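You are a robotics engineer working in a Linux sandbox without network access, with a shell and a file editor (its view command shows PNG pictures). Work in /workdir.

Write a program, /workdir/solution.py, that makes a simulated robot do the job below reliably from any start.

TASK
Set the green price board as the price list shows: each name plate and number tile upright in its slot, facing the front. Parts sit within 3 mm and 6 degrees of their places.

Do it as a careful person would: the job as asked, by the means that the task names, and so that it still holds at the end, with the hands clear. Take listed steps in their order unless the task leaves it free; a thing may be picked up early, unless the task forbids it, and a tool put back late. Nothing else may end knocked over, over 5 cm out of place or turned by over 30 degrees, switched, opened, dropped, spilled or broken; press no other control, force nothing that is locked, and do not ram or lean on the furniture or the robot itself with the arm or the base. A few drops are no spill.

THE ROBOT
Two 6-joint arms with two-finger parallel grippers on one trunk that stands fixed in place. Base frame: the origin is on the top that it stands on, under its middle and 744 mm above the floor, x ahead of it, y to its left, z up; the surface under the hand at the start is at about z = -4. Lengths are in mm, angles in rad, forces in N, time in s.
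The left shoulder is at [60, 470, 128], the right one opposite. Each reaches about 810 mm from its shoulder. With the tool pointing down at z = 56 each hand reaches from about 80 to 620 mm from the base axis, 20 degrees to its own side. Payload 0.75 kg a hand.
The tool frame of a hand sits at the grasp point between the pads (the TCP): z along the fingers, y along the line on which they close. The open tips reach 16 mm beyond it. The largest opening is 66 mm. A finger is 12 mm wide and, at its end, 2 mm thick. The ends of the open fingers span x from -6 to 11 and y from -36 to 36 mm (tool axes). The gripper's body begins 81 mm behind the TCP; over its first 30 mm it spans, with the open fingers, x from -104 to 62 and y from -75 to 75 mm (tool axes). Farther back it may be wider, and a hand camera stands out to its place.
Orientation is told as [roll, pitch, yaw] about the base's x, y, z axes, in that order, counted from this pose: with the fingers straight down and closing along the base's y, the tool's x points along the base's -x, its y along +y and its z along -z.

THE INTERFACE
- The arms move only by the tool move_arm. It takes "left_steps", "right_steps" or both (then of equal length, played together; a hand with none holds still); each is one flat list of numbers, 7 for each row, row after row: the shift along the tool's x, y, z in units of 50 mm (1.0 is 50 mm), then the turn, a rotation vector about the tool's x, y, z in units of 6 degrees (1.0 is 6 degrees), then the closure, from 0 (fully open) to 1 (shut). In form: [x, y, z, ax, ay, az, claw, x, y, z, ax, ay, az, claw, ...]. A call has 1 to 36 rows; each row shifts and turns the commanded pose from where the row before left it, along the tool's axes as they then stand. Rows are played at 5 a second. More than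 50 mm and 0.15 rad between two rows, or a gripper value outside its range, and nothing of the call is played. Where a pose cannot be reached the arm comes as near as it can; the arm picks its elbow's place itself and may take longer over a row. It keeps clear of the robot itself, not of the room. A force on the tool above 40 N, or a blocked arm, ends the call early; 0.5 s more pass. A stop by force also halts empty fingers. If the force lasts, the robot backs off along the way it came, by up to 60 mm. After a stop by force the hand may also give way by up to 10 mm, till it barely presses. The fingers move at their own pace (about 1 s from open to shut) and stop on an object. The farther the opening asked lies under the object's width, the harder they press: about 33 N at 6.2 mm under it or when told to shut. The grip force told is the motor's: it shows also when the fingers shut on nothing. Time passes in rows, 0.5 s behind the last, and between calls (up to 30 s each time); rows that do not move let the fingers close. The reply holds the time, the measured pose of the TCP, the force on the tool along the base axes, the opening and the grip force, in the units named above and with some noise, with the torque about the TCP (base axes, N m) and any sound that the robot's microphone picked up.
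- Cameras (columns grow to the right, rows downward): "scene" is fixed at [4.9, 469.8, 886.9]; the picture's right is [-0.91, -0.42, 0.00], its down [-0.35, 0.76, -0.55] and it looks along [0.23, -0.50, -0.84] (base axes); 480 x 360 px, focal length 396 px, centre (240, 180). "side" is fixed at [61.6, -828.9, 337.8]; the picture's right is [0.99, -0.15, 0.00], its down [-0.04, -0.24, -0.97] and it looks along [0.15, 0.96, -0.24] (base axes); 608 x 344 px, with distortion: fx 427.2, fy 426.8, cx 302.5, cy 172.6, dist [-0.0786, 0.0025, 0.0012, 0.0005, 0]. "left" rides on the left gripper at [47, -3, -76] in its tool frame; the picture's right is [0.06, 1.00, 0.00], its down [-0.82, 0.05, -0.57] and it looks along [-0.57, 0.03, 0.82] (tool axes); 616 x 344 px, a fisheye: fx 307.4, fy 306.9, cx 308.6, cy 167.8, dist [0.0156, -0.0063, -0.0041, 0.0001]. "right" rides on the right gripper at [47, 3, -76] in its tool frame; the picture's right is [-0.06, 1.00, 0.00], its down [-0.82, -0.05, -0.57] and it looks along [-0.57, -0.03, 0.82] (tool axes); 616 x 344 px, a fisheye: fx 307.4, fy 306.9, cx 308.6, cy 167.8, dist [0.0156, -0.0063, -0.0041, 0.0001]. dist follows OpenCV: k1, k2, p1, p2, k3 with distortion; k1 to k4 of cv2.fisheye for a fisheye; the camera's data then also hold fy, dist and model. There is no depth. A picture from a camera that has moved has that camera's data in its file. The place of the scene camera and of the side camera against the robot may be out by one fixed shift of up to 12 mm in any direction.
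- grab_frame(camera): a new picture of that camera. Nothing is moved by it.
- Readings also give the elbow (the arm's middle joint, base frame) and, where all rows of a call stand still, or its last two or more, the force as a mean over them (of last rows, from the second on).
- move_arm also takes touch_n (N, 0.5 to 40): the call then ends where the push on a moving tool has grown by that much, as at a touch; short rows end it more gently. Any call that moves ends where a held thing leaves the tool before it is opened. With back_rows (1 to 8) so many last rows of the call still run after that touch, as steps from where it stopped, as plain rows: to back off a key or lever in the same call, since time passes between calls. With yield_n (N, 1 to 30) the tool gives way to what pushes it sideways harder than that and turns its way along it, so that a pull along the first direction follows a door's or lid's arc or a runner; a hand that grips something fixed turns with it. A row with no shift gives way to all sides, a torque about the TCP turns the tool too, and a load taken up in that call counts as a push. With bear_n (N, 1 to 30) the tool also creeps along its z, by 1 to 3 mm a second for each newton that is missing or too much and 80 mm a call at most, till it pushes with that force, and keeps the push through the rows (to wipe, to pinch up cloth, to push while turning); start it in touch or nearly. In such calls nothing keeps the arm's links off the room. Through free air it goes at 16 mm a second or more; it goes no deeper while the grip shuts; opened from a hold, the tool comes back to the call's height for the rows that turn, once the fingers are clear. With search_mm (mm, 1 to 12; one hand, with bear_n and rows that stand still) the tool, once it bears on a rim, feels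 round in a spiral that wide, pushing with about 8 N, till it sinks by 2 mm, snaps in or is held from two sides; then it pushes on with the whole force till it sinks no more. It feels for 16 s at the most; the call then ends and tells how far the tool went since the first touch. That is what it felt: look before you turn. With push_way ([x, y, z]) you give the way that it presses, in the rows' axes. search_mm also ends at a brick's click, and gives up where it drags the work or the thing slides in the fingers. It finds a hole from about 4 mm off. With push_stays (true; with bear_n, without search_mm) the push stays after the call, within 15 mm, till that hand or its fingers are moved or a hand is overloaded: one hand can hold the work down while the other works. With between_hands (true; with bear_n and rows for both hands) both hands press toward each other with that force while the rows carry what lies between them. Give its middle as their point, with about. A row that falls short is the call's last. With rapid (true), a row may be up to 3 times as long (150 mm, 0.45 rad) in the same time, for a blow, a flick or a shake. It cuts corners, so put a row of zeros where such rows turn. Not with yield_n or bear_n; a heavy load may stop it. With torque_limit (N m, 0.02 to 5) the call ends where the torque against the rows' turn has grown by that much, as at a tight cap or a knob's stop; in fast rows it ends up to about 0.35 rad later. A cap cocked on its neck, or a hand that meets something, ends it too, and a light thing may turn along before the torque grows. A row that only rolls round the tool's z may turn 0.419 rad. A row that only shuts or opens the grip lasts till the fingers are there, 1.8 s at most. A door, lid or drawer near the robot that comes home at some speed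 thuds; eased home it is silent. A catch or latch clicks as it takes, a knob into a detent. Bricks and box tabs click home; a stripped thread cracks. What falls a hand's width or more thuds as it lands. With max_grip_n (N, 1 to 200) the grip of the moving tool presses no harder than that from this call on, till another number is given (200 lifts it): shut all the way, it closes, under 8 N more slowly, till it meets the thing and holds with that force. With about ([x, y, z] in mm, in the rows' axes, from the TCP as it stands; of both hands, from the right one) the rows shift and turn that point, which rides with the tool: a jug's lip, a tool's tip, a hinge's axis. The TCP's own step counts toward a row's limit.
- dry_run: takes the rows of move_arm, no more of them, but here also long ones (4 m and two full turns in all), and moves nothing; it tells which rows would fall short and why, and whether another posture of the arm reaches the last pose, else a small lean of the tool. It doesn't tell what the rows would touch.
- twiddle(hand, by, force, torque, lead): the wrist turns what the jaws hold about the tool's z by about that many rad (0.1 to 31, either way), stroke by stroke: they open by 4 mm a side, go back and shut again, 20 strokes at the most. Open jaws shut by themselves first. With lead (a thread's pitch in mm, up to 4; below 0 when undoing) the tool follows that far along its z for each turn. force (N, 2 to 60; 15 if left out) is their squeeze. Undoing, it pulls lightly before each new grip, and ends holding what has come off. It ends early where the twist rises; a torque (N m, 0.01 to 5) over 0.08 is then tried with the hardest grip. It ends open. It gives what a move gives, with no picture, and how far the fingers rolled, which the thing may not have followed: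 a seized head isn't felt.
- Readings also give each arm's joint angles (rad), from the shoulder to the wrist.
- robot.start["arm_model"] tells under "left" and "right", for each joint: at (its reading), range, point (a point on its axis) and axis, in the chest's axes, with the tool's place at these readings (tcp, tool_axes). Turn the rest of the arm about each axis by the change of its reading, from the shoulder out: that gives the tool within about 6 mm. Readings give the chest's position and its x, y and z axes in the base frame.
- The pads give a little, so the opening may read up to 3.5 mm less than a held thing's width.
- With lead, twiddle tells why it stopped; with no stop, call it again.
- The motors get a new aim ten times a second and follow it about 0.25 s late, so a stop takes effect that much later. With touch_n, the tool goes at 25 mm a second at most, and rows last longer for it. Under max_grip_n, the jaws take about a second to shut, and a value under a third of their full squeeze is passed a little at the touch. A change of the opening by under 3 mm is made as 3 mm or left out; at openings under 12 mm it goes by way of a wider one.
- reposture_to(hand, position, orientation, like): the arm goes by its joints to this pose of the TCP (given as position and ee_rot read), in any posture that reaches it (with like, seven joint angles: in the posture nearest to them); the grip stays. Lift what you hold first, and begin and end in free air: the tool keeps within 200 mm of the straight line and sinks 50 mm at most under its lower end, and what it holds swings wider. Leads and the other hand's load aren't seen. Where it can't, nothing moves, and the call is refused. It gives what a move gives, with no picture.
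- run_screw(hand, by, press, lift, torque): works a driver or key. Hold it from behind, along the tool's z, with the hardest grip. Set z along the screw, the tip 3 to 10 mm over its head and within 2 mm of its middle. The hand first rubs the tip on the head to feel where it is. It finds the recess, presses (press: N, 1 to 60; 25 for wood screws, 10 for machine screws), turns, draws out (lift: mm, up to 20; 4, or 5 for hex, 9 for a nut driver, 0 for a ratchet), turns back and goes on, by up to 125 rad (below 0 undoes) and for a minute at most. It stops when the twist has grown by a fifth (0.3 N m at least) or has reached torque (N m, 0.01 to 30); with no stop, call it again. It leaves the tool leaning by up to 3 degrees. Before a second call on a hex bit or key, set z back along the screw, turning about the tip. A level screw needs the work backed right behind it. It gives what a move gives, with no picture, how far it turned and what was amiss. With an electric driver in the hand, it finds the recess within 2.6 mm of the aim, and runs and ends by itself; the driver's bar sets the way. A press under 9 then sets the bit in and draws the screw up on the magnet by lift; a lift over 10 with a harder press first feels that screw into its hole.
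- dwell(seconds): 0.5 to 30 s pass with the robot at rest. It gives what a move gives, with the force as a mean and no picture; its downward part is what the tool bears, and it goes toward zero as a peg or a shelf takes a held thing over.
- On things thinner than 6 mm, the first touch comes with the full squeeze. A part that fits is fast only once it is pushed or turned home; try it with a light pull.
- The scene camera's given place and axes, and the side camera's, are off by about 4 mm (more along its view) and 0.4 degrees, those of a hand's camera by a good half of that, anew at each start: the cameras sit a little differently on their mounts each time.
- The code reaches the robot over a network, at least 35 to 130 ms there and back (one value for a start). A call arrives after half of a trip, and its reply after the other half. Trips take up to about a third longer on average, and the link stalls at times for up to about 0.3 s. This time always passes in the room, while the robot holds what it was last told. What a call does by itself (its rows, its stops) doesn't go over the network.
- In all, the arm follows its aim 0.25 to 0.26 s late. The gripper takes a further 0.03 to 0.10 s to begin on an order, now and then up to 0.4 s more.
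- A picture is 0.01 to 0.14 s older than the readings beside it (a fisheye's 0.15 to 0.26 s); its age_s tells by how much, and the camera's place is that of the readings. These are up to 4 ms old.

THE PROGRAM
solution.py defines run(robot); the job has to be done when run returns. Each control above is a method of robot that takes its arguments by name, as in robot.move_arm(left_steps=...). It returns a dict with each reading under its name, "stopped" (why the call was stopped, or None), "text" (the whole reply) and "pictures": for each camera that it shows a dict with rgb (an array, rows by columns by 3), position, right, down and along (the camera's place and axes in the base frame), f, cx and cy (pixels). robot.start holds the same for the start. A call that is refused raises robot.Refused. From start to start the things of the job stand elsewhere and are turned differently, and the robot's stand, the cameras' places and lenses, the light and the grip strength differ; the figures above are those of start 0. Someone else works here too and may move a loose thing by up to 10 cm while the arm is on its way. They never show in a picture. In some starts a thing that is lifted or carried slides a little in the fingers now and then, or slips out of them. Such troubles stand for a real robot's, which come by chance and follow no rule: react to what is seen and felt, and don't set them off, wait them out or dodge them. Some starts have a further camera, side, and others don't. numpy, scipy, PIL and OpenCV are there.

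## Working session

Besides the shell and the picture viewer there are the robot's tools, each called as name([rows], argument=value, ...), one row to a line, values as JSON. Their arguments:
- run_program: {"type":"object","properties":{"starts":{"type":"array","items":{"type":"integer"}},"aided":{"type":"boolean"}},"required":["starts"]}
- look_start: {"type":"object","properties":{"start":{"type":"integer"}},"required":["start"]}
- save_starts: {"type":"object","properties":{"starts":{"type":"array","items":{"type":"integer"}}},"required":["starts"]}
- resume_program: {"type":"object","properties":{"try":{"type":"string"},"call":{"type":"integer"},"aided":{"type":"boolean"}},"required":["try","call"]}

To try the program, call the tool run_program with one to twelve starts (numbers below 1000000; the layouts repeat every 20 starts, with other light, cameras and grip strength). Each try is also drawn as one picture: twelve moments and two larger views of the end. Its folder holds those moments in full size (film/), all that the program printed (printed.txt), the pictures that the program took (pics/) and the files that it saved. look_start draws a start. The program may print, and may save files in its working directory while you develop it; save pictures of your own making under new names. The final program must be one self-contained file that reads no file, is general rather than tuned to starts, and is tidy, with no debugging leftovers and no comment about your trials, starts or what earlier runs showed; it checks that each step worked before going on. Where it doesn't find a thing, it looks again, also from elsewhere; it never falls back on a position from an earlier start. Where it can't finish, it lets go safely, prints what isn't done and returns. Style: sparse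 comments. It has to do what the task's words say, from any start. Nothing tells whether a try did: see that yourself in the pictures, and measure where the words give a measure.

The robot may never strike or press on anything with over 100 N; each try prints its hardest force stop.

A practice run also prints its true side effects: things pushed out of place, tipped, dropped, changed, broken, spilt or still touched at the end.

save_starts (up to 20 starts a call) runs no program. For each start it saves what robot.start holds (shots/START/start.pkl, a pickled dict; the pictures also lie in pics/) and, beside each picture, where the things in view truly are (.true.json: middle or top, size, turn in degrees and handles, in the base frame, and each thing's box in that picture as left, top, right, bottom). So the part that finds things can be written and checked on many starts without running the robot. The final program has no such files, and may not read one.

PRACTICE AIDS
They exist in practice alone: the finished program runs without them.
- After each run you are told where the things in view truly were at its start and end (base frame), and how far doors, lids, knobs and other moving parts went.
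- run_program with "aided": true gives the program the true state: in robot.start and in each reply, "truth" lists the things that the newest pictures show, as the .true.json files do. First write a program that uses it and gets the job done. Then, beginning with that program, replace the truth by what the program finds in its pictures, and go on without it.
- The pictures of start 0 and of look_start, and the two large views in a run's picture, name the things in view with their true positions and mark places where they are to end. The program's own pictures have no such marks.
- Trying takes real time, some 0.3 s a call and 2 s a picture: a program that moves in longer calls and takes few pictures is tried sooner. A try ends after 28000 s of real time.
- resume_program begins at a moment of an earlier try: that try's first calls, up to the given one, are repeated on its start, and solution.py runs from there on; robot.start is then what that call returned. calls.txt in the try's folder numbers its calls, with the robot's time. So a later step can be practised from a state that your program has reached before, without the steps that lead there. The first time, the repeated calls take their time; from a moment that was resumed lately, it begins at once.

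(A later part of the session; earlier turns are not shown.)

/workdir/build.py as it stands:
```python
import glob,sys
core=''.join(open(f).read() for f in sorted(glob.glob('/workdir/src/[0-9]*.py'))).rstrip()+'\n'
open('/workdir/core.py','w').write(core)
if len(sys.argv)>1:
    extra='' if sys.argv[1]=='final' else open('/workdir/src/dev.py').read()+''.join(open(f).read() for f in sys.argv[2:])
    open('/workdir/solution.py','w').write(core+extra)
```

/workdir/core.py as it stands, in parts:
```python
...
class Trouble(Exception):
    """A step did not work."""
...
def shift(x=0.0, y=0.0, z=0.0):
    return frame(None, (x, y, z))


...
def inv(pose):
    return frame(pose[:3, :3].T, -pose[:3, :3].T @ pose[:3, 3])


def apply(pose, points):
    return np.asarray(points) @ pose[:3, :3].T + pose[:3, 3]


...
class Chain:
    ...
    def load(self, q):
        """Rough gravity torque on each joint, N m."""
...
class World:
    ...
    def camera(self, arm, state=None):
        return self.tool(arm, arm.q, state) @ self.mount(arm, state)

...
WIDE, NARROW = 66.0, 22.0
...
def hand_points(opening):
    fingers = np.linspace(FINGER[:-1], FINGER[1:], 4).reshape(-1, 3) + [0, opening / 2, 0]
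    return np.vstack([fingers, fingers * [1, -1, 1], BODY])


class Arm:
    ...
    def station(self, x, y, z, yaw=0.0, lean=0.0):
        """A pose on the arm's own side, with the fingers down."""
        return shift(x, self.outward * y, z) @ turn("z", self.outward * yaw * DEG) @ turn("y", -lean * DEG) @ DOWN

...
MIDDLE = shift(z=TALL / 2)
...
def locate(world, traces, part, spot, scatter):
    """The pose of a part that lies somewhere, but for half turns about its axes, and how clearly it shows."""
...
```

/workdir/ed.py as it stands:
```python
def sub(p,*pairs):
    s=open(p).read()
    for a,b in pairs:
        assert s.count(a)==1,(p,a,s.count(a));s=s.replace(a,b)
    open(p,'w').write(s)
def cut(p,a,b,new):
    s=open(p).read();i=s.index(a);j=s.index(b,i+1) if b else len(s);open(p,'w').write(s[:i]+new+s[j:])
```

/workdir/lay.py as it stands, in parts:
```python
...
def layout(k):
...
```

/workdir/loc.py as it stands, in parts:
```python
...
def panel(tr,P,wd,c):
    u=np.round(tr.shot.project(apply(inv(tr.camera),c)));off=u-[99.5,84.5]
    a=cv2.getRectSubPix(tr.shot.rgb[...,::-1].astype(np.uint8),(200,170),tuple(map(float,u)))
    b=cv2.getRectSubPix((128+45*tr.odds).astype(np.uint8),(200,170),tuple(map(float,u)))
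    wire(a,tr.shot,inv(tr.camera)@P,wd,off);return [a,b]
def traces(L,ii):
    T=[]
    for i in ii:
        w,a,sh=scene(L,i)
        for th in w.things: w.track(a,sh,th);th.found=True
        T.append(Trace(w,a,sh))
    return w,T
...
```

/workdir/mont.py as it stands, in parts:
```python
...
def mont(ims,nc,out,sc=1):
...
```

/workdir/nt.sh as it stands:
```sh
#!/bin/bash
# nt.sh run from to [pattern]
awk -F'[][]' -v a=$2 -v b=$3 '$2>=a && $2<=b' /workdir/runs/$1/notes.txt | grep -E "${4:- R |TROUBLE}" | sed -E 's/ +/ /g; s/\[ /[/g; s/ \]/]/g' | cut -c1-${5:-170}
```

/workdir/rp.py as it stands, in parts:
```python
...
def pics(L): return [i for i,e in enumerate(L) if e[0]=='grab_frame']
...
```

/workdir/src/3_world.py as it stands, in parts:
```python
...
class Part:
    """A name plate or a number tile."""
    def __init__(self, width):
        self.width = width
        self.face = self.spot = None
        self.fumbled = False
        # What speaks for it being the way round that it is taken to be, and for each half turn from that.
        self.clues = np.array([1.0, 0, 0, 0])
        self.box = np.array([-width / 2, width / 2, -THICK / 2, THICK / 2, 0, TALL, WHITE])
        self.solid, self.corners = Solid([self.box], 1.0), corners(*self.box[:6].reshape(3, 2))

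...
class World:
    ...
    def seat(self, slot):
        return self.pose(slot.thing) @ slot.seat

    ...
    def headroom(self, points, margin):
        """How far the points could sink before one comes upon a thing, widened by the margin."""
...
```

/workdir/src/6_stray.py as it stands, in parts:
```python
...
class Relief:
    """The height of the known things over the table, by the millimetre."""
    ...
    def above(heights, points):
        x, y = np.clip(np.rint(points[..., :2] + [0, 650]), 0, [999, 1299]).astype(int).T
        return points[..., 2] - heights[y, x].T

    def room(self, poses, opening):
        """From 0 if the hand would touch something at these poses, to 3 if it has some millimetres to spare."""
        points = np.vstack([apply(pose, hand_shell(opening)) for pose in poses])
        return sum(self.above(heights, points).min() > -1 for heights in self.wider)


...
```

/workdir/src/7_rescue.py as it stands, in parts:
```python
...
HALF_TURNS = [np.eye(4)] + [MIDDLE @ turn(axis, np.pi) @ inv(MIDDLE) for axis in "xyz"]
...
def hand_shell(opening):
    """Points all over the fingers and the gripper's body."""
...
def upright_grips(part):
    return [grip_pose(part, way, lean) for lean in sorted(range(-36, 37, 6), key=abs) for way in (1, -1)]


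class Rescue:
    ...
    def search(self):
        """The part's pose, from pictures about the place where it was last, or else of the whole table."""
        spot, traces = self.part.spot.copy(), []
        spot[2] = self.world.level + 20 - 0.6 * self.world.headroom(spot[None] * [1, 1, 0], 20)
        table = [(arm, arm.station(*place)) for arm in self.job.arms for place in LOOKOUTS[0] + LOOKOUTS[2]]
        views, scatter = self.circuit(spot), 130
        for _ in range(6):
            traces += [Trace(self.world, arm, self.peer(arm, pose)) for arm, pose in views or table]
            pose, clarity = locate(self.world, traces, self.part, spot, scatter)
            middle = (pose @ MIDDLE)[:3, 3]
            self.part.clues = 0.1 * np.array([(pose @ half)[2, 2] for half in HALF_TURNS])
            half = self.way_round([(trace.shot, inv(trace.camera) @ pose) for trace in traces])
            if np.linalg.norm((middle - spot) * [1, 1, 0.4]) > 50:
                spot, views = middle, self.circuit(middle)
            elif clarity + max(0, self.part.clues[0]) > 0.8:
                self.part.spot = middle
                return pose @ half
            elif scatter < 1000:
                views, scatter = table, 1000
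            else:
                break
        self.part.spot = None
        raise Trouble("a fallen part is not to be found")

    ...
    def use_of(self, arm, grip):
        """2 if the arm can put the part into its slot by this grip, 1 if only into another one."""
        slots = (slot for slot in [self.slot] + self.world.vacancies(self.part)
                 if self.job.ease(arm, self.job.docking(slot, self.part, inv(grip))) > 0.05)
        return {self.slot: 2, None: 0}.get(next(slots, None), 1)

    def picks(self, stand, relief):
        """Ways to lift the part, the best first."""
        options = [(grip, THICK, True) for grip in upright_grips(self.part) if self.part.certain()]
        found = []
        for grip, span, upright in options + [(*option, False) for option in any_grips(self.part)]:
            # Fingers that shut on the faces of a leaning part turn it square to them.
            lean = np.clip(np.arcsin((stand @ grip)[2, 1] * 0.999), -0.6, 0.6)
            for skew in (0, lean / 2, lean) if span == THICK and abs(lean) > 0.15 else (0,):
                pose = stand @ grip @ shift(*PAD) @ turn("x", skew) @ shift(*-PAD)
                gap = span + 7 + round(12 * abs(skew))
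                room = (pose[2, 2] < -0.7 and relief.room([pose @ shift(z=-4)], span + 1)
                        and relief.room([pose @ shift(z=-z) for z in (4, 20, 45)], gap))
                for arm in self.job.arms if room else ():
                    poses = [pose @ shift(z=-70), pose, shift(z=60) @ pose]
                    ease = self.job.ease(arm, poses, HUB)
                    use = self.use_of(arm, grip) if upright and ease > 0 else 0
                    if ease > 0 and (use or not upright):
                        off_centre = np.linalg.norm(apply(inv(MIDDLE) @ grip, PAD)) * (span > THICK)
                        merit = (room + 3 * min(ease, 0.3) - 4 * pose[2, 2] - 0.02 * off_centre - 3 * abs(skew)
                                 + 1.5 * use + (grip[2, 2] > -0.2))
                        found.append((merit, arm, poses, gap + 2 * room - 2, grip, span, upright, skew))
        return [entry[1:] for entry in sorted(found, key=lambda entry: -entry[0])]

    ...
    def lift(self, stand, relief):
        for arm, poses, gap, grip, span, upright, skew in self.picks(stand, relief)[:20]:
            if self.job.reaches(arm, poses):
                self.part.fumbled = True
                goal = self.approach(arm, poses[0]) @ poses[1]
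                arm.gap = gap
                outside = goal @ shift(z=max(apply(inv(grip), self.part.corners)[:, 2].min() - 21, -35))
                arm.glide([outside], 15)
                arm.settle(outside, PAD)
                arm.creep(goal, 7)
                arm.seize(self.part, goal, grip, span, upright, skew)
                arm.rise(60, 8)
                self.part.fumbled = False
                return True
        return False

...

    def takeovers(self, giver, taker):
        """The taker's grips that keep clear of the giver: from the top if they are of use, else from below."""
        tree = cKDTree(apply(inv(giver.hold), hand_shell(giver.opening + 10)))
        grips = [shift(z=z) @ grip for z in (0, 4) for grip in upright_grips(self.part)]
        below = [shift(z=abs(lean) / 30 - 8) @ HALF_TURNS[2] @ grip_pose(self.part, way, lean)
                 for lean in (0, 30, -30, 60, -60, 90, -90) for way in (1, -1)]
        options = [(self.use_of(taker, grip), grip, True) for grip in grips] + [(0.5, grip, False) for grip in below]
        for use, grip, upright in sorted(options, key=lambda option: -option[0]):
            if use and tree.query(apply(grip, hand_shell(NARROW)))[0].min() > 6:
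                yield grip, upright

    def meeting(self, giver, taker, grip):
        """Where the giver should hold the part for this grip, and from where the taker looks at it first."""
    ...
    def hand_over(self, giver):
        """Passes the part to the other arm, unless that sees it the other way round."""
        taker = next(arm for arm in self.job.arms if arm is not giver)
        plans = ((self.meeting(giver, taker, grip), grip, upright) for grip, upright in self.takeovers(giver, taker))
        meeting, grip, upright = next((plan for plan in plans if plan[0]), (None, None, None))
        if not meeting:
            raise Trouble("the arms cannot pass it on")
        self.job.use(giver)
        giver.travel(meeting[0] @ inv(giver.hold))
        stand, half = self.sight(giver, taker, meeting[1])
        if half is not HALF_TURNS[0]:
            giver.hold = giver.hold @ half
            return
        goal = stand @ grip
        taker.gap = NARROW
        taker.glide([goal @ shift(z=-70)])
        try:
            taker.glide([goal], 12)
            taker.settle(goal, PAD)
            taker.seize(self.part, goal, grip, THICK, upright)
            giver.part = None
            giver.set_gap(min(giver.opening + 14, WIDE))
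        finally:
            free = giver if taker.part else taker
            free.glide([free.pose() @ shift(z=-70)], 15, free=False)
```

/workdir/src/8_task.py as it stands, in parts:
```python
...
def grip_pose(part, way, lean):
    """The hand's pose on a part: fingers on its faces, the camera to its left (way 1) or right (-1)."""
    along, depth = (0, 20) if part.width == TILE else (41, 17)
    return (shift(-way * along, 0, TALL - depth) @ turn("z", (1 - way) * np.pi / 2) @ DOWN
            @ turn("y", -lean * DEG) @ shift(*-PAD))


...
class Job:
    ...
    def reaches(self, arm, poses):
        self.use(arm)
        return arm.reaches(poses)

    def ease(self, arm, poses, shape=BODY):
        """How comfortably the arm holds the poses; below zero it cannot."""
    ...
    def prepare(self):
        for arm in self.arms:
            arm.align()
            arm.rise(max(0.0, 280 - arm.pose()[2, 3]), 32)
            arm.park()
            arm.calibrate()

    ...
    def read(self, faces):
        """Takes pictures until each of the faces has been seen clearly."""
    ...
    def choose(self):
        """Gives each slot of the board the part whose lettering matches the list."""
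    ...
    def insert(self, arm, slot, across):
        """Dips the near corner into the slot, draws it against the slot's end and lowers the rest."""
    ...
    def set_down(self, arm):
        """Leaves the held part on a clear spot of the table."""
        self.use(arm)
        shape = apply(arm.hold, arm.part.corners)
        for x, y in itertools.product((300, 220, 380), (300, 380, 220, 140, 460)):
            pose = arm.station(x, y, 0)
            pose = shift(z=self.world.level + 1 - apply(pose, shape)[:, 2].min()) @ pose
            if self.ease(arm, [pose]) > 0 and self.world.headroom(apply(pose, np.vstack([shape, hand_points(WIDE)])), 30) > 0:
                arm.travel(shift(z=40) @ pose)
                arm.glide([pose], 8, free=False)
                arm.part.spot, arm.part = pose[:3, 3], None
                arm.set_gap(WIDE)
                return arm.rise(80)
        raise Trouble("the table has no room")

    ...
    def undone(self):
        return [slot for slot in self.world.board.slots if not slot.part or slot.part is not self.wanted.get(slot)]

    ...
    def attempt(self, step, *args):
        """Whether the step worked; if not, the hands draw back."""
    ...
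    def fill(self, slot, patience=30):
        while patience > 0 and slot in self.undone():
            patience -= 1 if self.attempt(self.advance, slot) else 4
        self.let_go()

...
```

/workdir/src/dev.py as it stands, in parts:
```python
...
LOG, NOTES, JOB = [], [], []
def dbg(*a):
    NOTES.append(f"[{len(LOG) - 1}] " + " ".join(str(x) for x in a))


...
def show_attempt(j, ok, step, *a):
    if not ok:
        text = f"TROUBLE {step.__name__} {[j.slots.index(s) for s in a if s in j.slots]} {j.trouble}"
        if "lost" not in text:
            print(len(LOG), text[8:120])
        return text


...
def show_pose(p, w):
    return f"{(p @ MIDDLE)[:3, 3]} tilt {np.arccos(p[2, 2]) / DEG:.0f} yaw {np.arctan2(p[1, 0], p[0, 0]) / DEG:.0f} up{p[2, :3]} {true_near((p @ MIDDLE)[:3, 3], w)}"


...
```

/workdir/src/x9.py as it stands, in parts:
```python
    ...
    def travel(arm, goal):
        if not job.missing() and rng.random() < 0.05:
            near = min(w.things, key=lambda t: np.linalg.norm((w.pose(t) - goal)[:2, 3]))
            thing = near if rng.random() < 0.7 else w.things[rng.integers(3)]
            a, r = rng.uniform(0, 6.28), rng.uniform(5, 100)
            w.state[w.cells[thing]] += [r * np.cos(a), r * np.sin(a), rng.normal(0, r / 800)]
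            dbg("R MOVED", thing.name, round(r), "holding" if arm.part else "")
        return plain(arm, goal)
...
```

```bash
cd /workdir && cat > /tmp/e2.py <<'E'
import sys; sys.path.insert(0,'/workdir')
from ed import *
sub('src/3_world.py',('''        self.fumbled = False
''','''        # Once it has fallen: whether the last grip failed, and by how much the fingers may graze other things.
        self.fumbled, self.graze = False, 1.0
'''))
sub('src/6_stray.py',("def room(self, poses, opening):","def room(self, poses, opening, graze=1.0):"),(".min() > -1 for heights in self.wider",".min() > -graze for heights in self.wider"))
sub('src/7_rescue.py',
('''            self.part.clues = 0.1 * np.array([(pose @ half)[2, 2] for half in HALF_TURNS])
''','''            self.part.clues = np.diagonal(inv(self.world.seat(self.slot)) @ pose @ HALF_TURNS, 0, 1, 2) @ [0, 0.05, 0.1, 0]
'''),
("def picks(self, stand, relief):","def picks(self, stand, relief, graze=1.0):"),
("shift(z=-4)], span + 1)","shift(z=-4)], span + 1, graze)"),
("for z in (4, 20, 45)], gap))","for z in (4, 20, 45)], gap, graze))"),
('''        for arm, poses, gap, grip, span, upright, skew in self.picks(stand, relief)[:20]:
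            if self.job.reaches(arm, poses):
''','''        picks = self.picks(stand, relief) or self.picks(stand, relief, self.part.graze)
        self.part.graze = min(self.part.graze + 1.5, 5.5)
        for arm, poses, gap, grip, span, upright, skew in picks[:60]:
            if (upright or self.takeovers(grip @ shift(z=3), span)) and self.job.reaches(arm, poses):
'''),
("                self.part.fumbled = False\n","                self.part.fumbled, self.part.graze = False, 1.0\n"),
('''    def takeovers(self, giver, taker):
        """The taker's grips that keep clear of the giver: from the top if they are of use, else from below."""
        tree = cKDTree(apply(inv(giver.hold), hand_shell(giver.opening + 10)))
        grips = [shift(z=z) @ grip for z in (0, 4) for grip in upright_grips(self.part)]
        below = [shift(z=abs(lean) / 30 - 8) @ HALF_TURNS[2] @ grip_pose(self.part, way, lean)
                 for lean in (0, 30, -30, 60, -60, 90, -90) for way in (1, -1)]
        options = [(self.use_of(taker, grip), grip, True) for grip in grips] + [(0.5, grip, False) for grip in below]
        for use, grip, upright in sorted(options, key=lambda option: -option[0]):
            if use and tree.query(apply(grip, hand_shell(NARROW)))[0].min() > 6:
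                yield grip, upright
''','''    def takeovers(self, held, opening):
        """The grips from the part's top and from below that keep clear of the hand that holds it."""
        tree = cKDTree(apply(held, hand_shell(opening + 10)))
        grips = [(shift(z=z) @ grip, True) for z in (0, 4) for grip in upright_grips(self.part)]
        grips += [(shift(z=abs(lean) / 30 - 8) @ HALF_TURNS[2] @ grip_pose(self.part, way, lean), False)
                  for lean in (0, 30, -30, 60, -60, 90, -90) for way in (1, -1)]
        return [(grip, upright) for grip, upright in grips
                if tree.query(apply(grip, hand_shell(NARROW)), distance_upper_bound=7)[0].min() > 6]
'''),
('''        plans = ((self.meeting(giver, taker, grip), grip, upright) for grip, upright in self.takeovers(giver, taker))
''','''        options = [(self.use_of(taker, grip) if upright else 0.5, grip, upright)
                   for grip, upright in self.takeovers(inv(giver.hold), giver.opening)]
        plans = ((self.meeting(giver, taker, grip), grip, upright)
                 for use, grip, upright in sorted(options, key=lambda option: -option[0]) if use)
'''),
('''            raise Trouble("the arms cannot pass it on")
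''','''            return self.job.set_down(giver)
'''))
sub('src/8_task.py',('''        for x, y in itertools.product((300, 220, 380), (300, 380, 220, 140, 460)):
            pose = arm.station(x, y, 0)
            pose = shift(z=self.world.level + 1 - apply(pose, shape)[:, 2].min()) @ pose
            if self.ease(arm, [pose]) > 0 and self.world.headroom(apply(pose, np.vstack([shape, hand_points(WIDE)])), 30) > 0:
''','''        for margin, *place in itertools.product((60, 35, 12), range(110, 500, 40), range(460, 0, -40), (0, -45, 45, -90)):
            pose = arm.station(*place[:2], 0, place[2])
            pose = shift(z=self.world.level + 1 - apply(pose, shape)[:, 2].min()) @ pose
            if (self.world.headroom(apply(pose, shape), margin) > 0 and relief.above(relief.wider[2], apply(pose, shape)).min() > 0
                    and self.ease(arm, [pose, shift(z=80) @ pose]) > 0.1):
'''),
("        shape = apply(arm.hold, arm.part.corners)\n","        shape, relief = np.vstack([apply(arm.hold, arm.part.corners), hand_points(WIDE)]), Relief(self.world)\n"))
E
python3 /tmp/e2.py && python3 build.py && cat lay.py && cat > /tmp/sd.py <<'E'
import sys; sys.path.insert(0,'/workdir')
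from lay import *
import time
for k in range(20):
    job=layout(k); out=[]
    for arm in job.arms:
        for wd in (34.,130.):
            p=arm.part=Part(wd); arm.hold=inv(grip_pose(p,1,0)); job.use=lambda a:0
            arm.travel=arm.glide=arm.set_gap=arm.rise=lambda *a,**k:0
            t=time.time()
            try: job.set_down(arm); out.append(f'{p.spot[:2].round()} {time.time()-t:.1f}')
            except Trouble: out.append('NONE')
    print(k,*out)
E
python3 /tmp/sd.py
```

```text
from rp import *
import json
NAMES='zero zero one two three four five five six seven eight nine'.split()
PAIRS=[(1,s,t) for s,t in ((0,1),(9,2),(6,3),(2,5),(5,6),(10,7),(1,9),(7,10),(11,11))]+[(2,s,t) for s,t in ((3,0),(0,4),(1,8))]
def layout(k):
    r=R();r.start=pickle.load(open(f'shots/{k}/start.pkl','rb'));job=Job(r);w=job.world;tr={}
    for f in glob.glob(f'shots/{k}/pics/*.true.json'):
        for t in json.load(open(f))['things']: tr[t['name']]=t
    def put(t,P): w.put(t,(P[0,3],P[1,3],np.arctan2(P[1,0],P[0,0])))
    put(w.board,tpose(tr['price board']));put(w.sheet,tpose(tr['price list']) if 'price list' in tr else shift(tr['price board']['centre'][0]+240)@turn('z',-1.57))
    w.state[60]=tr['price board']['foot_top_z'][0]
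    for i,n in enumerate(NAMES):
        if n not in('zero','five') and f'number {n} tile' in tr: put(w.tiles,tpose(tr[f'number {n} tile'])@inv(w.tiles.slots[i].seat))
    for i,n in enumerate('avocado lime lemon kiwi'.split()):
        if f'{n} name plate' in tr: put(w.plates,tpose(tr[f'{n} name plate'])@inv(w.plates.slots[i].seat))
    return job
if __name__=='__main__':
  for k in range(20):
    job=layout(k);w=job.world;o=[]
    for h,s,t in PAIRS:
        P=job.plans(w.things[h].slots[s].part,w.things[h].slots[s],w.board.slots[t])
        if P:
            _,a,g,poses=P[0];n=near_end(inv(g));o.append(f"{a.side[0]}{n:+.0f}/{-n*np.arcsin(g[0,2])/DEG:.0f}/{job.ease(a,poses):.2f}".replace('0.','.'))
        else: o.append('NONE')
    print(k,' '.join(o))
0 [110. 300.] 0.0 [110. 300.] 0.0 [ 110. -300.] 0.0 [ 110. -300.] 0.0
1 [110. 300.] 0.0 [110. 300.] 0.0 [ 230. -460.] 0.1 [ 230. -460.] 0.1
2 [110. 300.] 0.0 [110. 300.] 0.0 [ 110. -300.] 0.0 [ 110. -300.] 0.0
3 [110. 220.] 0.0 [110. 220.] 0.0 [ 110. -300.] 0.0 [ 110. -300.] 0.0
4 [110. 300.] 0.0 [110. 300.] 0.3 [ 110. -300.] 0.0 [ 110. -300.] 0.0
5 [110. 140.] 0.0 [150. 140.] 0.1 [ 110. -300.] 0.0 [ 110. -300.] 0.0
6 [110. 220.] 0.0 [110. 220.] 0.0 [ 110. -300.] 0.0 [ 110. -300.] 0.0
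7 [110. 300.] 0.0 [110. 260.] 0.0 [ 110. -300.] 0.0 [ 110. -300.] 0.0
8 [150.  60.] 0.1 [150.  60.] 0.1 [ 110. -300.] 0.0 [ 110. -300.] 0.0
9 [110. 300.] 0.0 [110. 300.] 0.3 [ 110. -300.] 0.0 [ 110. -300.] 0.0
10 [110. 300.] 0.0 [110. 300.] 0.0 [ 110. -300.] 0.0 [ 110. -300.] 0.0
11 [110. 300.] 0.0 [110. 300.] 0.0 [ 110. -300.] 0.0 [ 110. -300.] 0.0
12 [110. 260.] 0.0 [110. 220.] 0.0 [ 110. -300.] 0.0 [ 110. -300.] 0.0
13 [110. 260.] 0.0 [110. 260.] 0.0 [150. -20.] 0.1 [150. -20.] 0.1
14 [110. 300.] 0.0 [110. 300.] 0.0 [ 110. -300.] 0.0 [ 110. -300.] 0.0
15 [110. 300.] 0.0 [110. 300.] 0.0 [ 110. -300.] 0.0 [ 110. -300.] 0.0
16 [110. 300.] 0.0 [110. 300.] 0.0 [ 110. -300.] 0.0 [ 110. -300.] 0.0
17 [110. 300.] 0.0 [110. 220.] 0.0 [ 110. -300.] 0.0 [150. -60.] 0.1
18 [110. 300.] 0.0 [110. 300.] 0.0 [ 110. -300.] 0.0 [ 110. -300.] 0.0
19 [110. 300.] 0.0 [110. 300.] 0.0 [ 110. -300.] 0.0 [ 110. -300.] 0.0
```

```bash
cd /workdir && cat > /tmp/e3.py <<'E'
import sys; sys.path.insert(0,'/workdir')
from ed import *
s=open('src/8_task.py').read()
a=s.index("        shape, relief = np.vstack"); b=s.index("                arm.travel(shift(z=40) @ pose)")
s=s[:a]+'''        shape, relief = np.vstack([apply(arm.hold, arm.part.corners), hand_points(WIDE)]), Relief(self.world)
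        for margin, x, y, yaw in itertools.product((60, 35, 12), (230, 280, 330, 180, 380, 430, 120),
                                                   range(420, 0, -40), (0, -45, 45, -90)):
            pose = arm.station(x, y, 0, yaw)
            pose = shift(z=self.world.level + 1 - apply(pose, shape)[:, 2].min()) @ pose
            room = min(self.world.headroom(apply(pose, shape), margin), relief.above(relief.map, apply(pose, shape)).min())
            if room > 0 and self.ease(arm, [pose, shift(z=80) @ pose]) > 0.1:
'''+s[b:]
open('src/8_task.py','w').write(s)
E
python3 /tmp/e3.py && python3 build.py && python3 /tmp/sd.py | grep -c NONE; cat > src/x11.py <<'E'


def dev_main(job):
    global RNG
    RNG = np.random.default_rng(int(abs(job.arms[0].reading[:3, 3].sum()) * 1000))
    job.prepare()
    job.choose()
    order = sorted(job.wanted, key=job.turn_of)
    for n, k in enumerate(sorted(RNG.choice(9, 5, replace=False)) + [9 + RNG.integers(3)]):
        slot = order[k]
        source = next(s for s in job.slots if s.part is job.wanted[slot])
        job.attempt(job.survey)
        if n < 4:
            job.attempt(drop, job, source, slot, RNG.uniform(0, 0.3))
        else:
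            _, plan = job.plan(source, slot)
            job.attempt(job.take, plan.arm, source, plan.grip)
            job.attempt(job.set_down, plan.arm)
            dbg("R DROP set down")
        job.fill(slot)
        dbg("R END", slot not in job.undone(), show_pose(job.world.seat(slot), slot.width))
        if slot in job.undone():
            print("FAILED", len(LOG))
E
sed -i 's/        if "lost" not in text:/        if "lost" not in text and "not seated" not in text:/' src/dev.py
python3 build.py dev src/x9.py src/x11.py
```

```text
0
```

run_program(starts=[78,71,76,67], aided=true)

```text
start 78: the program ran to its end; ended at 1674 s after 700 calls; force stops 1, the hardest at 50 N; side effects: none; picture: runs/035_start78/film.png
truly, at the start (base frame, mm): price board middle [370.0, 57.0, 57.0], turned -85.0 degrees; kiwi name plate middle [453.0, 340.0, 60.0], turned -114.0 degrees; number zero tile middle [217.0, -228.0, 30.0], turned -88.0 degrees; number seven tile middle [310.0, -271.0, 50.0], turned -88.0 degrees; number five tile middle [266.0, -318.0, 40.0], turned -88.0 degrees; avocado name plate middle [327.0, 396.0, 30.0], turned -114.0 degrees; number one tile middle [220.0, -320.0, 30.0], turned -88.0 degrees; number four tile middle [264.0, -272.0, 40.0], turned -88.0 degrees; number eight tile middle [312.0, -317.0, 50.0], turned -88.0 degrees; lime name plate middle [369.0, 377.0, 40.0], turned -114.0 degrees; number zero tile middle [218.0, -274.0, 30.0], turned -88.0 degrees; number five tile middle [267.0, -364.0, 40.0], turned -88.0 degrees; number nine tile middle [313.0, -362.0, 50.0], turned -88.0 degrees; number six tile middle [309.0, -225.0, 50.0], turned -88.0 degrees; number three tile middle [263.0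, -226.0, 40.0], turned -88.0 degrees; tile holder middle [265.0, -295.0, 16.0], turned -88.0 degrees
truly, at the end (base frame, mm): price board middle [370.0, 57.0, 57.0], turned -85.0 degrees; kiwi name plate middle [205.0, 405.0, 23.0], turned 45.0 degrees; number zero tile middle [216.0, -228.0, 30.0], turned -88.0 degrees; number seven tile middle [310.0, -271.0, 50.0], turned -88.0 degrees; number five tile middle [427.0, -25.0, 99.0], turned -85.0 degrees; avocado name plate middle [327.0, 396.0, 30.0], turned -114.0 degrees; number one tile middle [373.0, 27.0, 67.0], turned -85.0 degrees; number four tile middle [377.0, -29.0, 67.0], turned -85.0 degrees; number eight tile middle [311.0, -317.0, 50.0], turned -88.0 degrees; lime name plate middle [369.0, 377.0, 40.0], turned -114.0 degrees; number zero tile middle [18.0, -233.0, 0.0], turned -119.0 degrees; number five tile middle [332.0, -76.0, 35.0], turned -85.0 degrees; number nine tile middle [313.0, -363.0, 50.0], turned -88.0 degrees; lemon name plate middle [411.0, 358.0, 50.0], turned -114.0 degrees; number six tile middle [308.0, -225.0, 50.0], turned -88.0 degrees; number three tile middle [263.0, -227.0, 40.0], turned -89.0 degrees
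328 advance [9] the fingers missed it
375 advance [9] the fingers missed it
421 advance [9] the fingers missed it
467 advance [9] the fingers missed it
514 advance [9] right arm: stopped in row 1 (right hand): the force on the tool passed its limit at 50 N (the readin
560 advance [9] the fingers missed it
FAILED 582
701 advance [0] a fallen part is not to be found
FAILED 701
calls 701 cpu 191

start 71: the program ran to its end; ended at 1290 s after 620 calls; force stops 0; side effects: none; picture: runs/035_start71/film.png
truly, at the start (base frame, mm): price board middle [345.0, 79.0, 53.0], turned -53.0 degrees; kiwi name plate middle [367.0, 374.0, 56.0], turned -97.0 degrees; number zero tile middle [262.0, -196.0, 26.0], turned -71.0 degrees; number seven tile middle [364.0, -209.0, 46.0], turned -71.0 degrees; number five tile middle [336.0, -268.0, 36.0], turned -71.0 degrees; avocado name plate middle [230.0, 391.0, 26.0], turned -97.0 degrees; number one tile middle [292.0, -283.0, 26.0], turned -71.0 degrees; number four tile middle [321.0, -225.0, 36.0], turned -71.0 degrees; number eight tile middle [379.0, -253.0, 46.0], turned -71.0 degrees; lime name plate middle [276.0, 385.0, 36.0], turned -97.0 degrees; number zero tile middle [277.0, -240.0, 26.0], turned -71.0 degrees; number five tile middle [351.0, -311.0, 36.0], turned -71.0 degrees; number nine tile middle [394.0, -296.0, 46.0], turned -71.0 degrees; number six tile middle [349.0, -166.0, 46.0], turned -71.0 degrees; number three tile middle [305.0, -181.0, 36.0], turned -71.0 degrees; tile holder middle [328.0, -246.0, 12.0], turned -71.0 degrees
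truly, at the end (base frame, mm): price board middle [345.0, 79.0, 53.0], turned -53.0 degrees; kiwi name plate middle [367.0, 374.0, 56.0], turned -97.0 degrees; number zero tile middle [323.0, 25.0, 31.0], turned -53.0 degrees; number seven tile middle [366.0, -210.0, 46.0], turned -72.0 degrees; number five tile middle [334.0, -269.0, 36.0], turned -71.0 degrees; avocado name plate middle [230.0, 391.0, 26.0], turned -97.0 degrees; number one tile middle [364.0, 55.0, 63.0], turned -53.0 degrees; number four tile middle [398.0, 10.0, 63.0], turned -53.0 degrees; number eight tile middle [423.0, -23.0, 63.0], turned -53.0 degrees; lime name plate middle [332.0, 178.0, 95.0], turned -53.0 degrees; number zero tile middle [276.0, -239.0, 26.0], turned -72.0 degrees; number five tile middle [348.0, -312.0, 36.0], turned -71.0 degrees; number nine tile middle [463.0, 7.0, 95.0], turned -53.0 degrees; number six tile middle [348.0, -167.0, 46.0], turned -72.0 degrees; number three tile middle [305.0, -182.0, 36.0], turned -72.0 degrees; price list middle [619.0, 8.0, 125.0], turned -85.0 degrees
calls 621 cpu 108

start 76: the program ran to its end; ended at 911 s after 411 calls; force stops 0; side effects: none; picture: runs/035_start76/film.png
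truly, at the start (base frame, mm): price board middle [313.0, 82.0, 53.0], turned -94.0 degrees; kiwi name plate middle [376.0, 371.0, 56.0], turned -82.0 degrees; number zero tile middle [289.0, -148.0, 26.0], turned -117.0 degrees; number seven tile middle [350.0, -230.0, 46.0], turned -117.0 degrees; number five tile middle [289.0, -250.0, 36.0], turned -117.0 degrees; avocado name plate middle [240.0, 351.0, 26.0], turned -82.0 degrees; number one tile middle [248.0, -230.0, 26.0], turned -117.0 degrees; number four tile middle [309.0, -209.0, 36.0], turned -117.0 degrees; number eight tile middle [330.0, -271.0, 46.0], turned -117.0 degrees; lime name plate middle [285.0, 358.0, 36.0], turned -82.0 degrees; number zero tile middle [268.0, -189.0, 26.0], turned -117.0 degrees; number five tile middle [268.0, -292.0, 36.0], turned -117.0 degrees; number nine tile middle [309.0, -312.0, 46.0], turned -117.0 degrees; number six tile middle [371.0, -189.0, 46.0], turned -117.0 degrees; number three tile middle [330.0, -168.0, 36.0], turned -117.0 degrees; tile holder middle [299.0, -230.0, 12.0], turned -117.0 degrees
truly, at the end (base frame, mm): price board middle [313.0, 82.0, 53.0], turned -94.0 degrees; kiwi name plate middle [117.0, 303.0, 19.0], turned -90.0 degrees; number zero tile middle [261.0, 56.0, 31.0], turned -94.0 degrees; number seven tile middle [258.0, 0.0, 31.0], turned -94.0 degrees; number five tile middle [289.0, -251.0, 36.0], turned -117.0 degrees; avocado name plate middle [240.0, 351.0, 26.0], turned -82.0 degrees; number one tile middle [311.0, 52.0, 63.0], turned -94.0 degrees; number four tile middle [307.0, -4.0, 63.0], turned -94.0 degrees; number eight tile middle [330.0, -271.0, 46.0], turned -117.0 degrees; lime name plate middle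 [285.0, 358.0, 36.0], turned -82.0 degrees; number zero tile middle [268.0, -189.0, 26.0], turned -117.0 degrees; number five tile middle [357.0, -7.0, 95.0], turned -94.0 degrees; number nine tile middle [309.0, -312.0, 46.0], turned -117.0 degrees; lemon name plate middle [331.0, 364.0, 46.0], turned -82.0 degrees; number three tile middle [327.0, -167.0, 36.0], turned -117.0 degrees; number six tile middle [371.0, -189.0, 46.0], turned -117.0 degrees
260 drop [23, 6] no longer there: tile holder
412 advance [0] a fallen part is not to be found
FAILED 412
calls 412 cpu 104

start 67: the program ran to its end; ended at 1082 s after 465 calls; force stops 0; side effects: none; picture: runs/035_start67/film.png
truly, at the start (base frame, mm): price board middle [290.0, 75.0, 54.0], turned -86.0 degrees; kiwi name plate middle [355.0, 354.0, 57.0], turned -115.0 degrees; number zero tile middle [236.0, -158.0, 27.0], turned -89.0 degrees; number seven tile middle [329.0, -202.0, 47.0], turned -89.0 degrees; number five tile middle [284.0, -249.0, 37.0], turned -89.0 degrees; avocado name plate middle [230.0, 414.0, 27.0], turned -115.0 degrees; number one tile middle [238.0, -250.0, 27.0], turned -89.0 degrees; number four tile middle [283.0, -203.0, 37.0], turned -89.0 degrees; number eight tile middle [330.0, -248.0, 47.0], turned -89.0 degrees; lime name plate middle [272.0, 394.0, 37.0], turned -115.0 degrees; number zero tile middle [237.0, -204.0, 27.0], turned -89.0 degrees; number five tile middle [285.0, -295.0, 37.0], turned -89.0 degrees; number nine tile middle [331.0, -294.0, 47.0], turned -89.0 degrees; number six tile middle [328.0, -156.0, 47.0], turned -89.0 degrees; number three tile middle [282.0, -157.0, 37.0], turned -89.0 degrees; tile holder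 middle [284.0, -226.0, 13.0], turned -89.0 degrees
truly, at the end (base frame, mm): price board middle [290.0, 75.0, 54.0], turned -86.0 degrees; kiwi name plate middle [233.0, 157.0, 32.0], turned -86.0 degrees; number zero tile middle [342.0, 49.0, 96.0], turned -86.0 degrees; number seven tile middle [247.0, -15.0, 32.0], turned -86.0 degrees; number five tile middle [284.0, -249.0, 37.0], turned -89.0 degrees; avocado name plate middle [230.0, 414.0, 27.0], turned -115.0 degrees; number one tile middle [292.0, 44.0, 64.0], turned -86.0 degrees; number four tile middle [283.0, -203.0, 37.0], turned -91.0 degrees; number eight tile middle [330.0, -249.0, 47.0], turned -89.0 degrees; lime name plate middle [272.0, 394.0, 37.0], turned -115.0 degrees; number zero tile middle [243.0, 41.0, 32.0], turned -86.0 degrees; number five tile middle [285.0, -295.0, 37.0], turned -89.0 degrees; number nine tile middle [350.0, -49.0, 96.0], turned -86.0 degrees; number three tile middle [282.0, -157.0, 37.0], turned -89.0 degrees; number six tile middle [329.0, -156.0, 47.0], turned -89.0 degrees; tile holder middle [284.0, -226.0, 13.0], turned -89.0 degrees
calls 466 cpu 91
```

```bash
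cd /workdir && ./nt.sh 035_start78 255 380 " R |TROUBLE|track" 165 | head -48; ./nt.sh 035_start78 583 702 "locate|way_round" 150;  ./nt.sh 035_start76 330 412 "locate|way_round" 150
```

```text
[255] track right price board q0.94 s231 [373.4 58.5 -84.8] z-2.2
[257] track right price board q0.86 s185 [373.4 58.5 -84.8] z-2.2
[269] track right price board q0.90 s236 [373.4 58.5 -84.8] z-2.2
[269] attempt TROUBLE advance [6] it is not seated
[272] track right price board q0.96 s388 [373.3 58.4 -84.8] z-2.2
[272] track right plate holder q0.87 s46 [391.9 369.6 -114.] z-2.2
[274] track right price board q0.89 s542 [373.4 58.4 -84.8] z-2.2
[276] track right price board q0.96 s764 [373.3 58.3 -84.8] z-2.2
[276] track right tile holder q0.85 s171 [268.9 -294.5 -87.9] z-2.2
[278] track right price board q0.93 s677 [373.4 58.2 -84.9] z-2.1
[278] track right tile holder q0.79 s29 [268.9 -294.6 -87.9] z-2.1
[278] R locate 1.3 [381.2 -27.3 68.9] tilt 179 yaw 94 up[0. -0. -1.] true number four [-3.2 -1.7 -1.9] tilt 0 yaw -85.0
[278] way_round R [1.1 -0.7 0.2 -0.8] False
[278] R END True [381.1 -27.4 67.9] tilt 0 yaw -85 up[0. 0. 1.] true number four [-3.1 -1.6 -0.9] tilt 0 yaw -85.0
[281] track right tile holder q0.93 s432 [269. -294.7 -87.9] z-2.1
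[283] track right tile holder q0.82 s266 [269. -294.7 -87.9] z-2.1
[288] seize R right o4.8 True pad [-1.3 0. 32.2] F[-0.7 -1.9 2.1]
[291] R DROP 0.17081920901325034
[294] track right price board q0.96 s185 [373.4 58.3 -84.9] z-2.1
[294] track right tile holder q0.90 s389 [269. -294.7 -87.9] z-2.1
[296] track right tile holder q0.90 s443 [269. -294.7 -87.9] z-2.1
[298] track right tile holder q0.90 s498 [269. -294.7 -87.9] z-2.1
[300] track right tile holder q0.94 s385 [269. -294.7 -87.9] z-2.1
[300] R locate 2.1 [87. -327.4 1.1] tilt 90 yaw 59 up[-0. 1. -0.] true number zero [-4. 0.4 -1.1] tilt 90 yaw -121.0
[300] way_round R [2.2 0. -0.2 0.] False
[303] track right tile holder q0.90 s255 [269.1 -294.7 -87.9] z-2.1
[305] track right tile holder q0.88 s174 [269.1 -294.7 -87.9] z-2.1
[308] track right tile holder q0.88 s149 [269.1 -294.7 -87.9] z-2.1
[310] track right tile holder q0.95 s94 [269.1 -294.6 -87.9] z-2.1
[310] R locate 9.6 [86.7 -327.2 0.7] tilt 90 yaw 59 up[-0. 1. 0.] true number zero [-3.7 0.2 -0.7] tilt 90 yaw -121.0
[310] way_round R [6. 0. -1.2 0.] False
[310] picks R 44 right span 52.0 upright False pad [0. 0. 26.] z [-0.2 -0.3 -1.] gap 63.0
[313] track right tile holder q0.93 s157 [269. -294.6 -87.9] z-2.1
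[324] creep R miss [-1.2 -1.4 -3.7] F[1. 0.8 12.3]
[327] attempt TROUBLE advance [9] the fingers missed it
[330] track right tile holder q0.92 s339 [268.9 -294.6 -87.9] z-2.1
[332] track right tile holder q0.92 s192 [268.9 -294.6 -87.9] z-2.1
[335] track right tile holder q0.91 s176 [268.8 -294.6 -87.9] z-2.1
[337] track right tile holder q0.96 s114 [268.8 -294.7 -87.9] z-2.0
[337] R locate 6.7 [86. -326.8 0.7] tilt 91 yaw -121 up[0. 1. -0.] true number zero [-4. -0.2 -0.7] tilt 90 yaw -121.0
[337] way_round R [3.8 -0. -0.9 0.] False
[341] track right tile holder q0.91 s198 [268.9 -294.7 -87.9] z-2.0
[348] creep R miss [0.5 -0.2 -7.6] F[-0.6 -0.6 14.4]
[350] drag R True to [58.7 -251.7 0.7]
[352] track right tile holder q0.90 s297 [268.8 -294.6 -87.9] z-2.0
[354] track right tile holder q0.83 s246 [268.9 -294.6 -87.9] z-2.0
[356] track right tile holder q0.87 s96 [268.9 -294.6 -87.8] z-2.0
[358] track right tile holder q0.85 s102 [268.9 -294.6 -87.8] z-2.0
[604] R locate 0.2 [207.6 -95.4 24.] tilt 1 yaw 2 up[-0. 0. 1.] true number five [-2.6 -1.6 -1.] tilt 0 yaw 179.0
[604] way_round R [1.1 -1. -0.4 -0.8] False
[651] R locate 1.2 [430.3 -22.2 99.5] tilt 1 yaw -84 up[0. 0. 1.] true number five [-3.3 -2.8 -0.5] tilt 0 yaw -85.0
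[651] way_round R [2.4 -0.1 0. 0.] True
[675] R locate 0.1 [202. 411.3 25.5] tilt 165 yaw 45 up[-0. -0.3 -1.] true kiwi name pl [3. -6.3 -2.5] tilt 0 yaw 45.0
[675] way_round R [-0. -0.4 -0.3 -0.8] False
[700] R locate -0.1 [202. 410.6 25.7] tilt 14 yaw -135 up[-0. -0.2 1.] true kiwi name pl [3. -5.6 -2.7] tilt 0 yaw 45.0
[700] way_round R [0.3 -1.2 -0.5 -1.6] False
[363] R locate 1.5 [361.3 -6.9 95.] tilt 2 yaw 86 up[0. 0. 1.] true number five [-4.3 -0.1 0.] tilt 0 yaw -94.0
[363] way_round R [1. -0.8 -0.1 -0.9] False
[386] R locate -0.6 [119.1 304.5 19.8] tilt 2 yaw -90 up[-0. -0. 1.] true kiwi name pl [-2.1 -1.5 -0.8] tilt 0 yaw -90.0
[386] way_round R [0.4 -2.1 -0.8 -1.9] True
[411] R locate -0.4 [117.4 303.9 19.9] tilt 174 yaw -90 up[-0. 0.1 -1.] true kiwi name pl [-0.4 -0.9 -0.9] tilt 0 yaw -90.0
[411] way_round R [0.2 -2.1 -0.8 -1.9] False
```

```bash
cd /workdir && ./nt.sh 035_start78 351 582 "locate|picks|creep|drag" 165; python3 - <<'E'
import pickle
L=pickle.load(open('runs/035_start78/log.pkl','rb'))
for i,(n,k,r,st) in enumerate(L):
    if k.get('max_grip_n')==10 and i>300:
        print(i,[(L[j][2]['right_opening'],L[j][2]['right_grip_force'],L[j][2]['right_contact_force'][2]) for j in (i-1,i,i+1)])
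E
cat > /tmp/lp.py <<'E'
import sys; sys.path.insert(0,'/workdir')
from loc import *
ims=[]
for run,i,wd in (('035_start78',675,130),('035_start76',386,130),('035_start78',310,34)):
    L=load(run);ii=[j for j in pics(L) if j<=i][-4:]
    w,T=traces(L,ii);spot=np.mean([t.camera[:3,3] for t in T],0);P,s=locate(w,T,Part(wd),spot,130);print(s,(P@MIDDLE)[:3,3],P[2,:3])
    for tr in T: ims+=panel(tr,P,wd,(P@MIDDLE)[:3,3])
mont(ims,8,'v/m.png')
E
python3 /tmp/lp.py
```

```text
[358] R locate 6.5 [58.8 -253.8 0.7] tilt 89 yaw -121 up[-0. -1. 0.] true number zero [-3.8 -0.2 -0.7] tilt 90 yaw -121.0
[358] picks R 166 right span 34.0 upright False pad [0. 0. 26.] z [0. -0. -1.] gap 45.0
[371] creep R miss [-0.4 0.5 -2.7] F[2.5 -3.7 13.8]
[383] R locate 6.5 [57.6 -256.2 0.7] tilt 91 yaw -120 up[-0. 1. -0.] true number zero [-3.6 0.2 -0.7] tilt 90 yaw -121.0
[394] creep R miss [-0.1 0.1 -6.8] F[0. -1.1 13.5]
[396] drag R True to [74.9 -246.2 0.7]
[405] R locate 6.5 [73. -247.8 1.1] tilt 90 yaw 60 up[0. 1. 0.] true number zero [-4. -0.2 -1.1] tilt 90 yaw -121.0
[405] picks R 197 right span 34.0 upright False pad [0. 0. 26.] z [0. -0. -1.] gap 45.0
[417] creep R miss [1. -0. -1.9] F[0.7 -1.4 5.7]
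[429] R locate 6.5 [72.5 -248.8 1.4] tilt 92 yaw 60 up[0. -1. -0.] true number zero [-3.5 -0.2 -1.4] tilt 90 yaw -120.0
[440] creep R miss [0.3 -0.2 -5.9] F[0.5 -2.2 18.6]
[442] drag R True to [79.4 -230. 1.4]
[451] R locate 6.5 [78.6 -231.9 0.9] tilt 89 yaw 60 up[0. 1. 0.] true number zero [-3.6 -0.1 -0.9] tilt 90 yaw -120.0
[451] picks R 188 right span 34.0 upright False pad [0. 0. 26.] z [0. -0. -1.] gap 45.0
[463] creep R miss [0.9 0.2 -2.] F[-1.6 -1.5 9.6]
[475] R locate 6.5 [77.7 -233. 1.] tilt 89 yaw 60 up[0. 1. 0.] true number zero [-3.7 -1. -1.] tilt 90 yaw -120.0
[488] creep R miss [0.5 -0.7 -7.] F[0.8 -0.2 9.6]
[490] drag R True to [60.4 -223. 1.]
[498] R locate 6.5 [62.4 -224.6 0.9] tilt 91 yaw 60 up[0. -1. -0.] true number zero [-3.4 -0.4 -0.9] tilt 90 yaw -120.0
[498] picks R 179 right span 34.0 upright False pad [0. 0. 26.] z [0. 0. -1.] gap 45.0
[510] creep R miss [0.5 0.2 -2.2] F[2.3 -1.5 13.7]
[522] R locate 6.5 [59. -230.2 0.9] tilt 91 yaw -119 up[-0. 1. -0.] true number zero [-3. -0.8 -0.9] tilt 90 yaw -120.0
[534] creep R miss [0.3 -2. -7.3] F[0. -4.6 16.5]
[536] drag R True to [39.3 -233.7 0.9]
[544] R locate 6.5 [41.6 -230.2 0.8] tilt 91 yaw 61 up[0. -1. -0.] true number zero [-3.6 0.2 -0.8] tilt 90 yaw -119.0
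[544] picks R 177 right span 34.0 upright False pad [0. 0. 26.] z [0. 0. -1.] gap 45.0
[556] creep R miss [-0.2 -0.4 -2.5] F[-0.4 -0.6 9.8]
[568] R locate 6.5 [40.6 -231.8 0.7] tilt 89 yaw 61 up[0. 1. 0.] true number zero [-3.6 -0.2 -0.7] tilt 90 yaw -119.0
[579] creep R miss [0.4 -1.3 -6.7] F[0.7 -0.7 17.2]
[581] drag R True to [20.9 -235.3 0.7]
325 [(62.8, 0.1, 12.3), (58.7, 7.9, 20.0), (60.7, 0.1, 15.5)]
372 [(45.3, 1.0, 13.8), (39.8, 10.1, 27.4), (43.9, 0.0, 12.1)]
418 [(44.6, 0.1, 5.7), (37.7, 8.0, 17.9), (44.2, 0.1, 2.6)]
464 [(45.3, 1.6, 9.6), (39.3, 8.0, 18.9), (44.4, 0.1, 0.8)]
511 [(45.3, 0.9, 13.7), (35.2, 9.0, 35.4), (36.1, 1.5, -1.3)]
557 [(45.3, 0.1, 9.8), (38.2, 8.0, 24.1), (43.0, 0.1, 14.8)]
0.04861663299844933 [202.03 411.26  25.39] [ 0.01 -0.25  0.97]
-0.6288312093270496 [118.97 305.    19.77] [-0.    0.04 -1.  ]
5.786393962823829 [  86.62 -327.01    0.87] [-0.02  1.    0.01]
```

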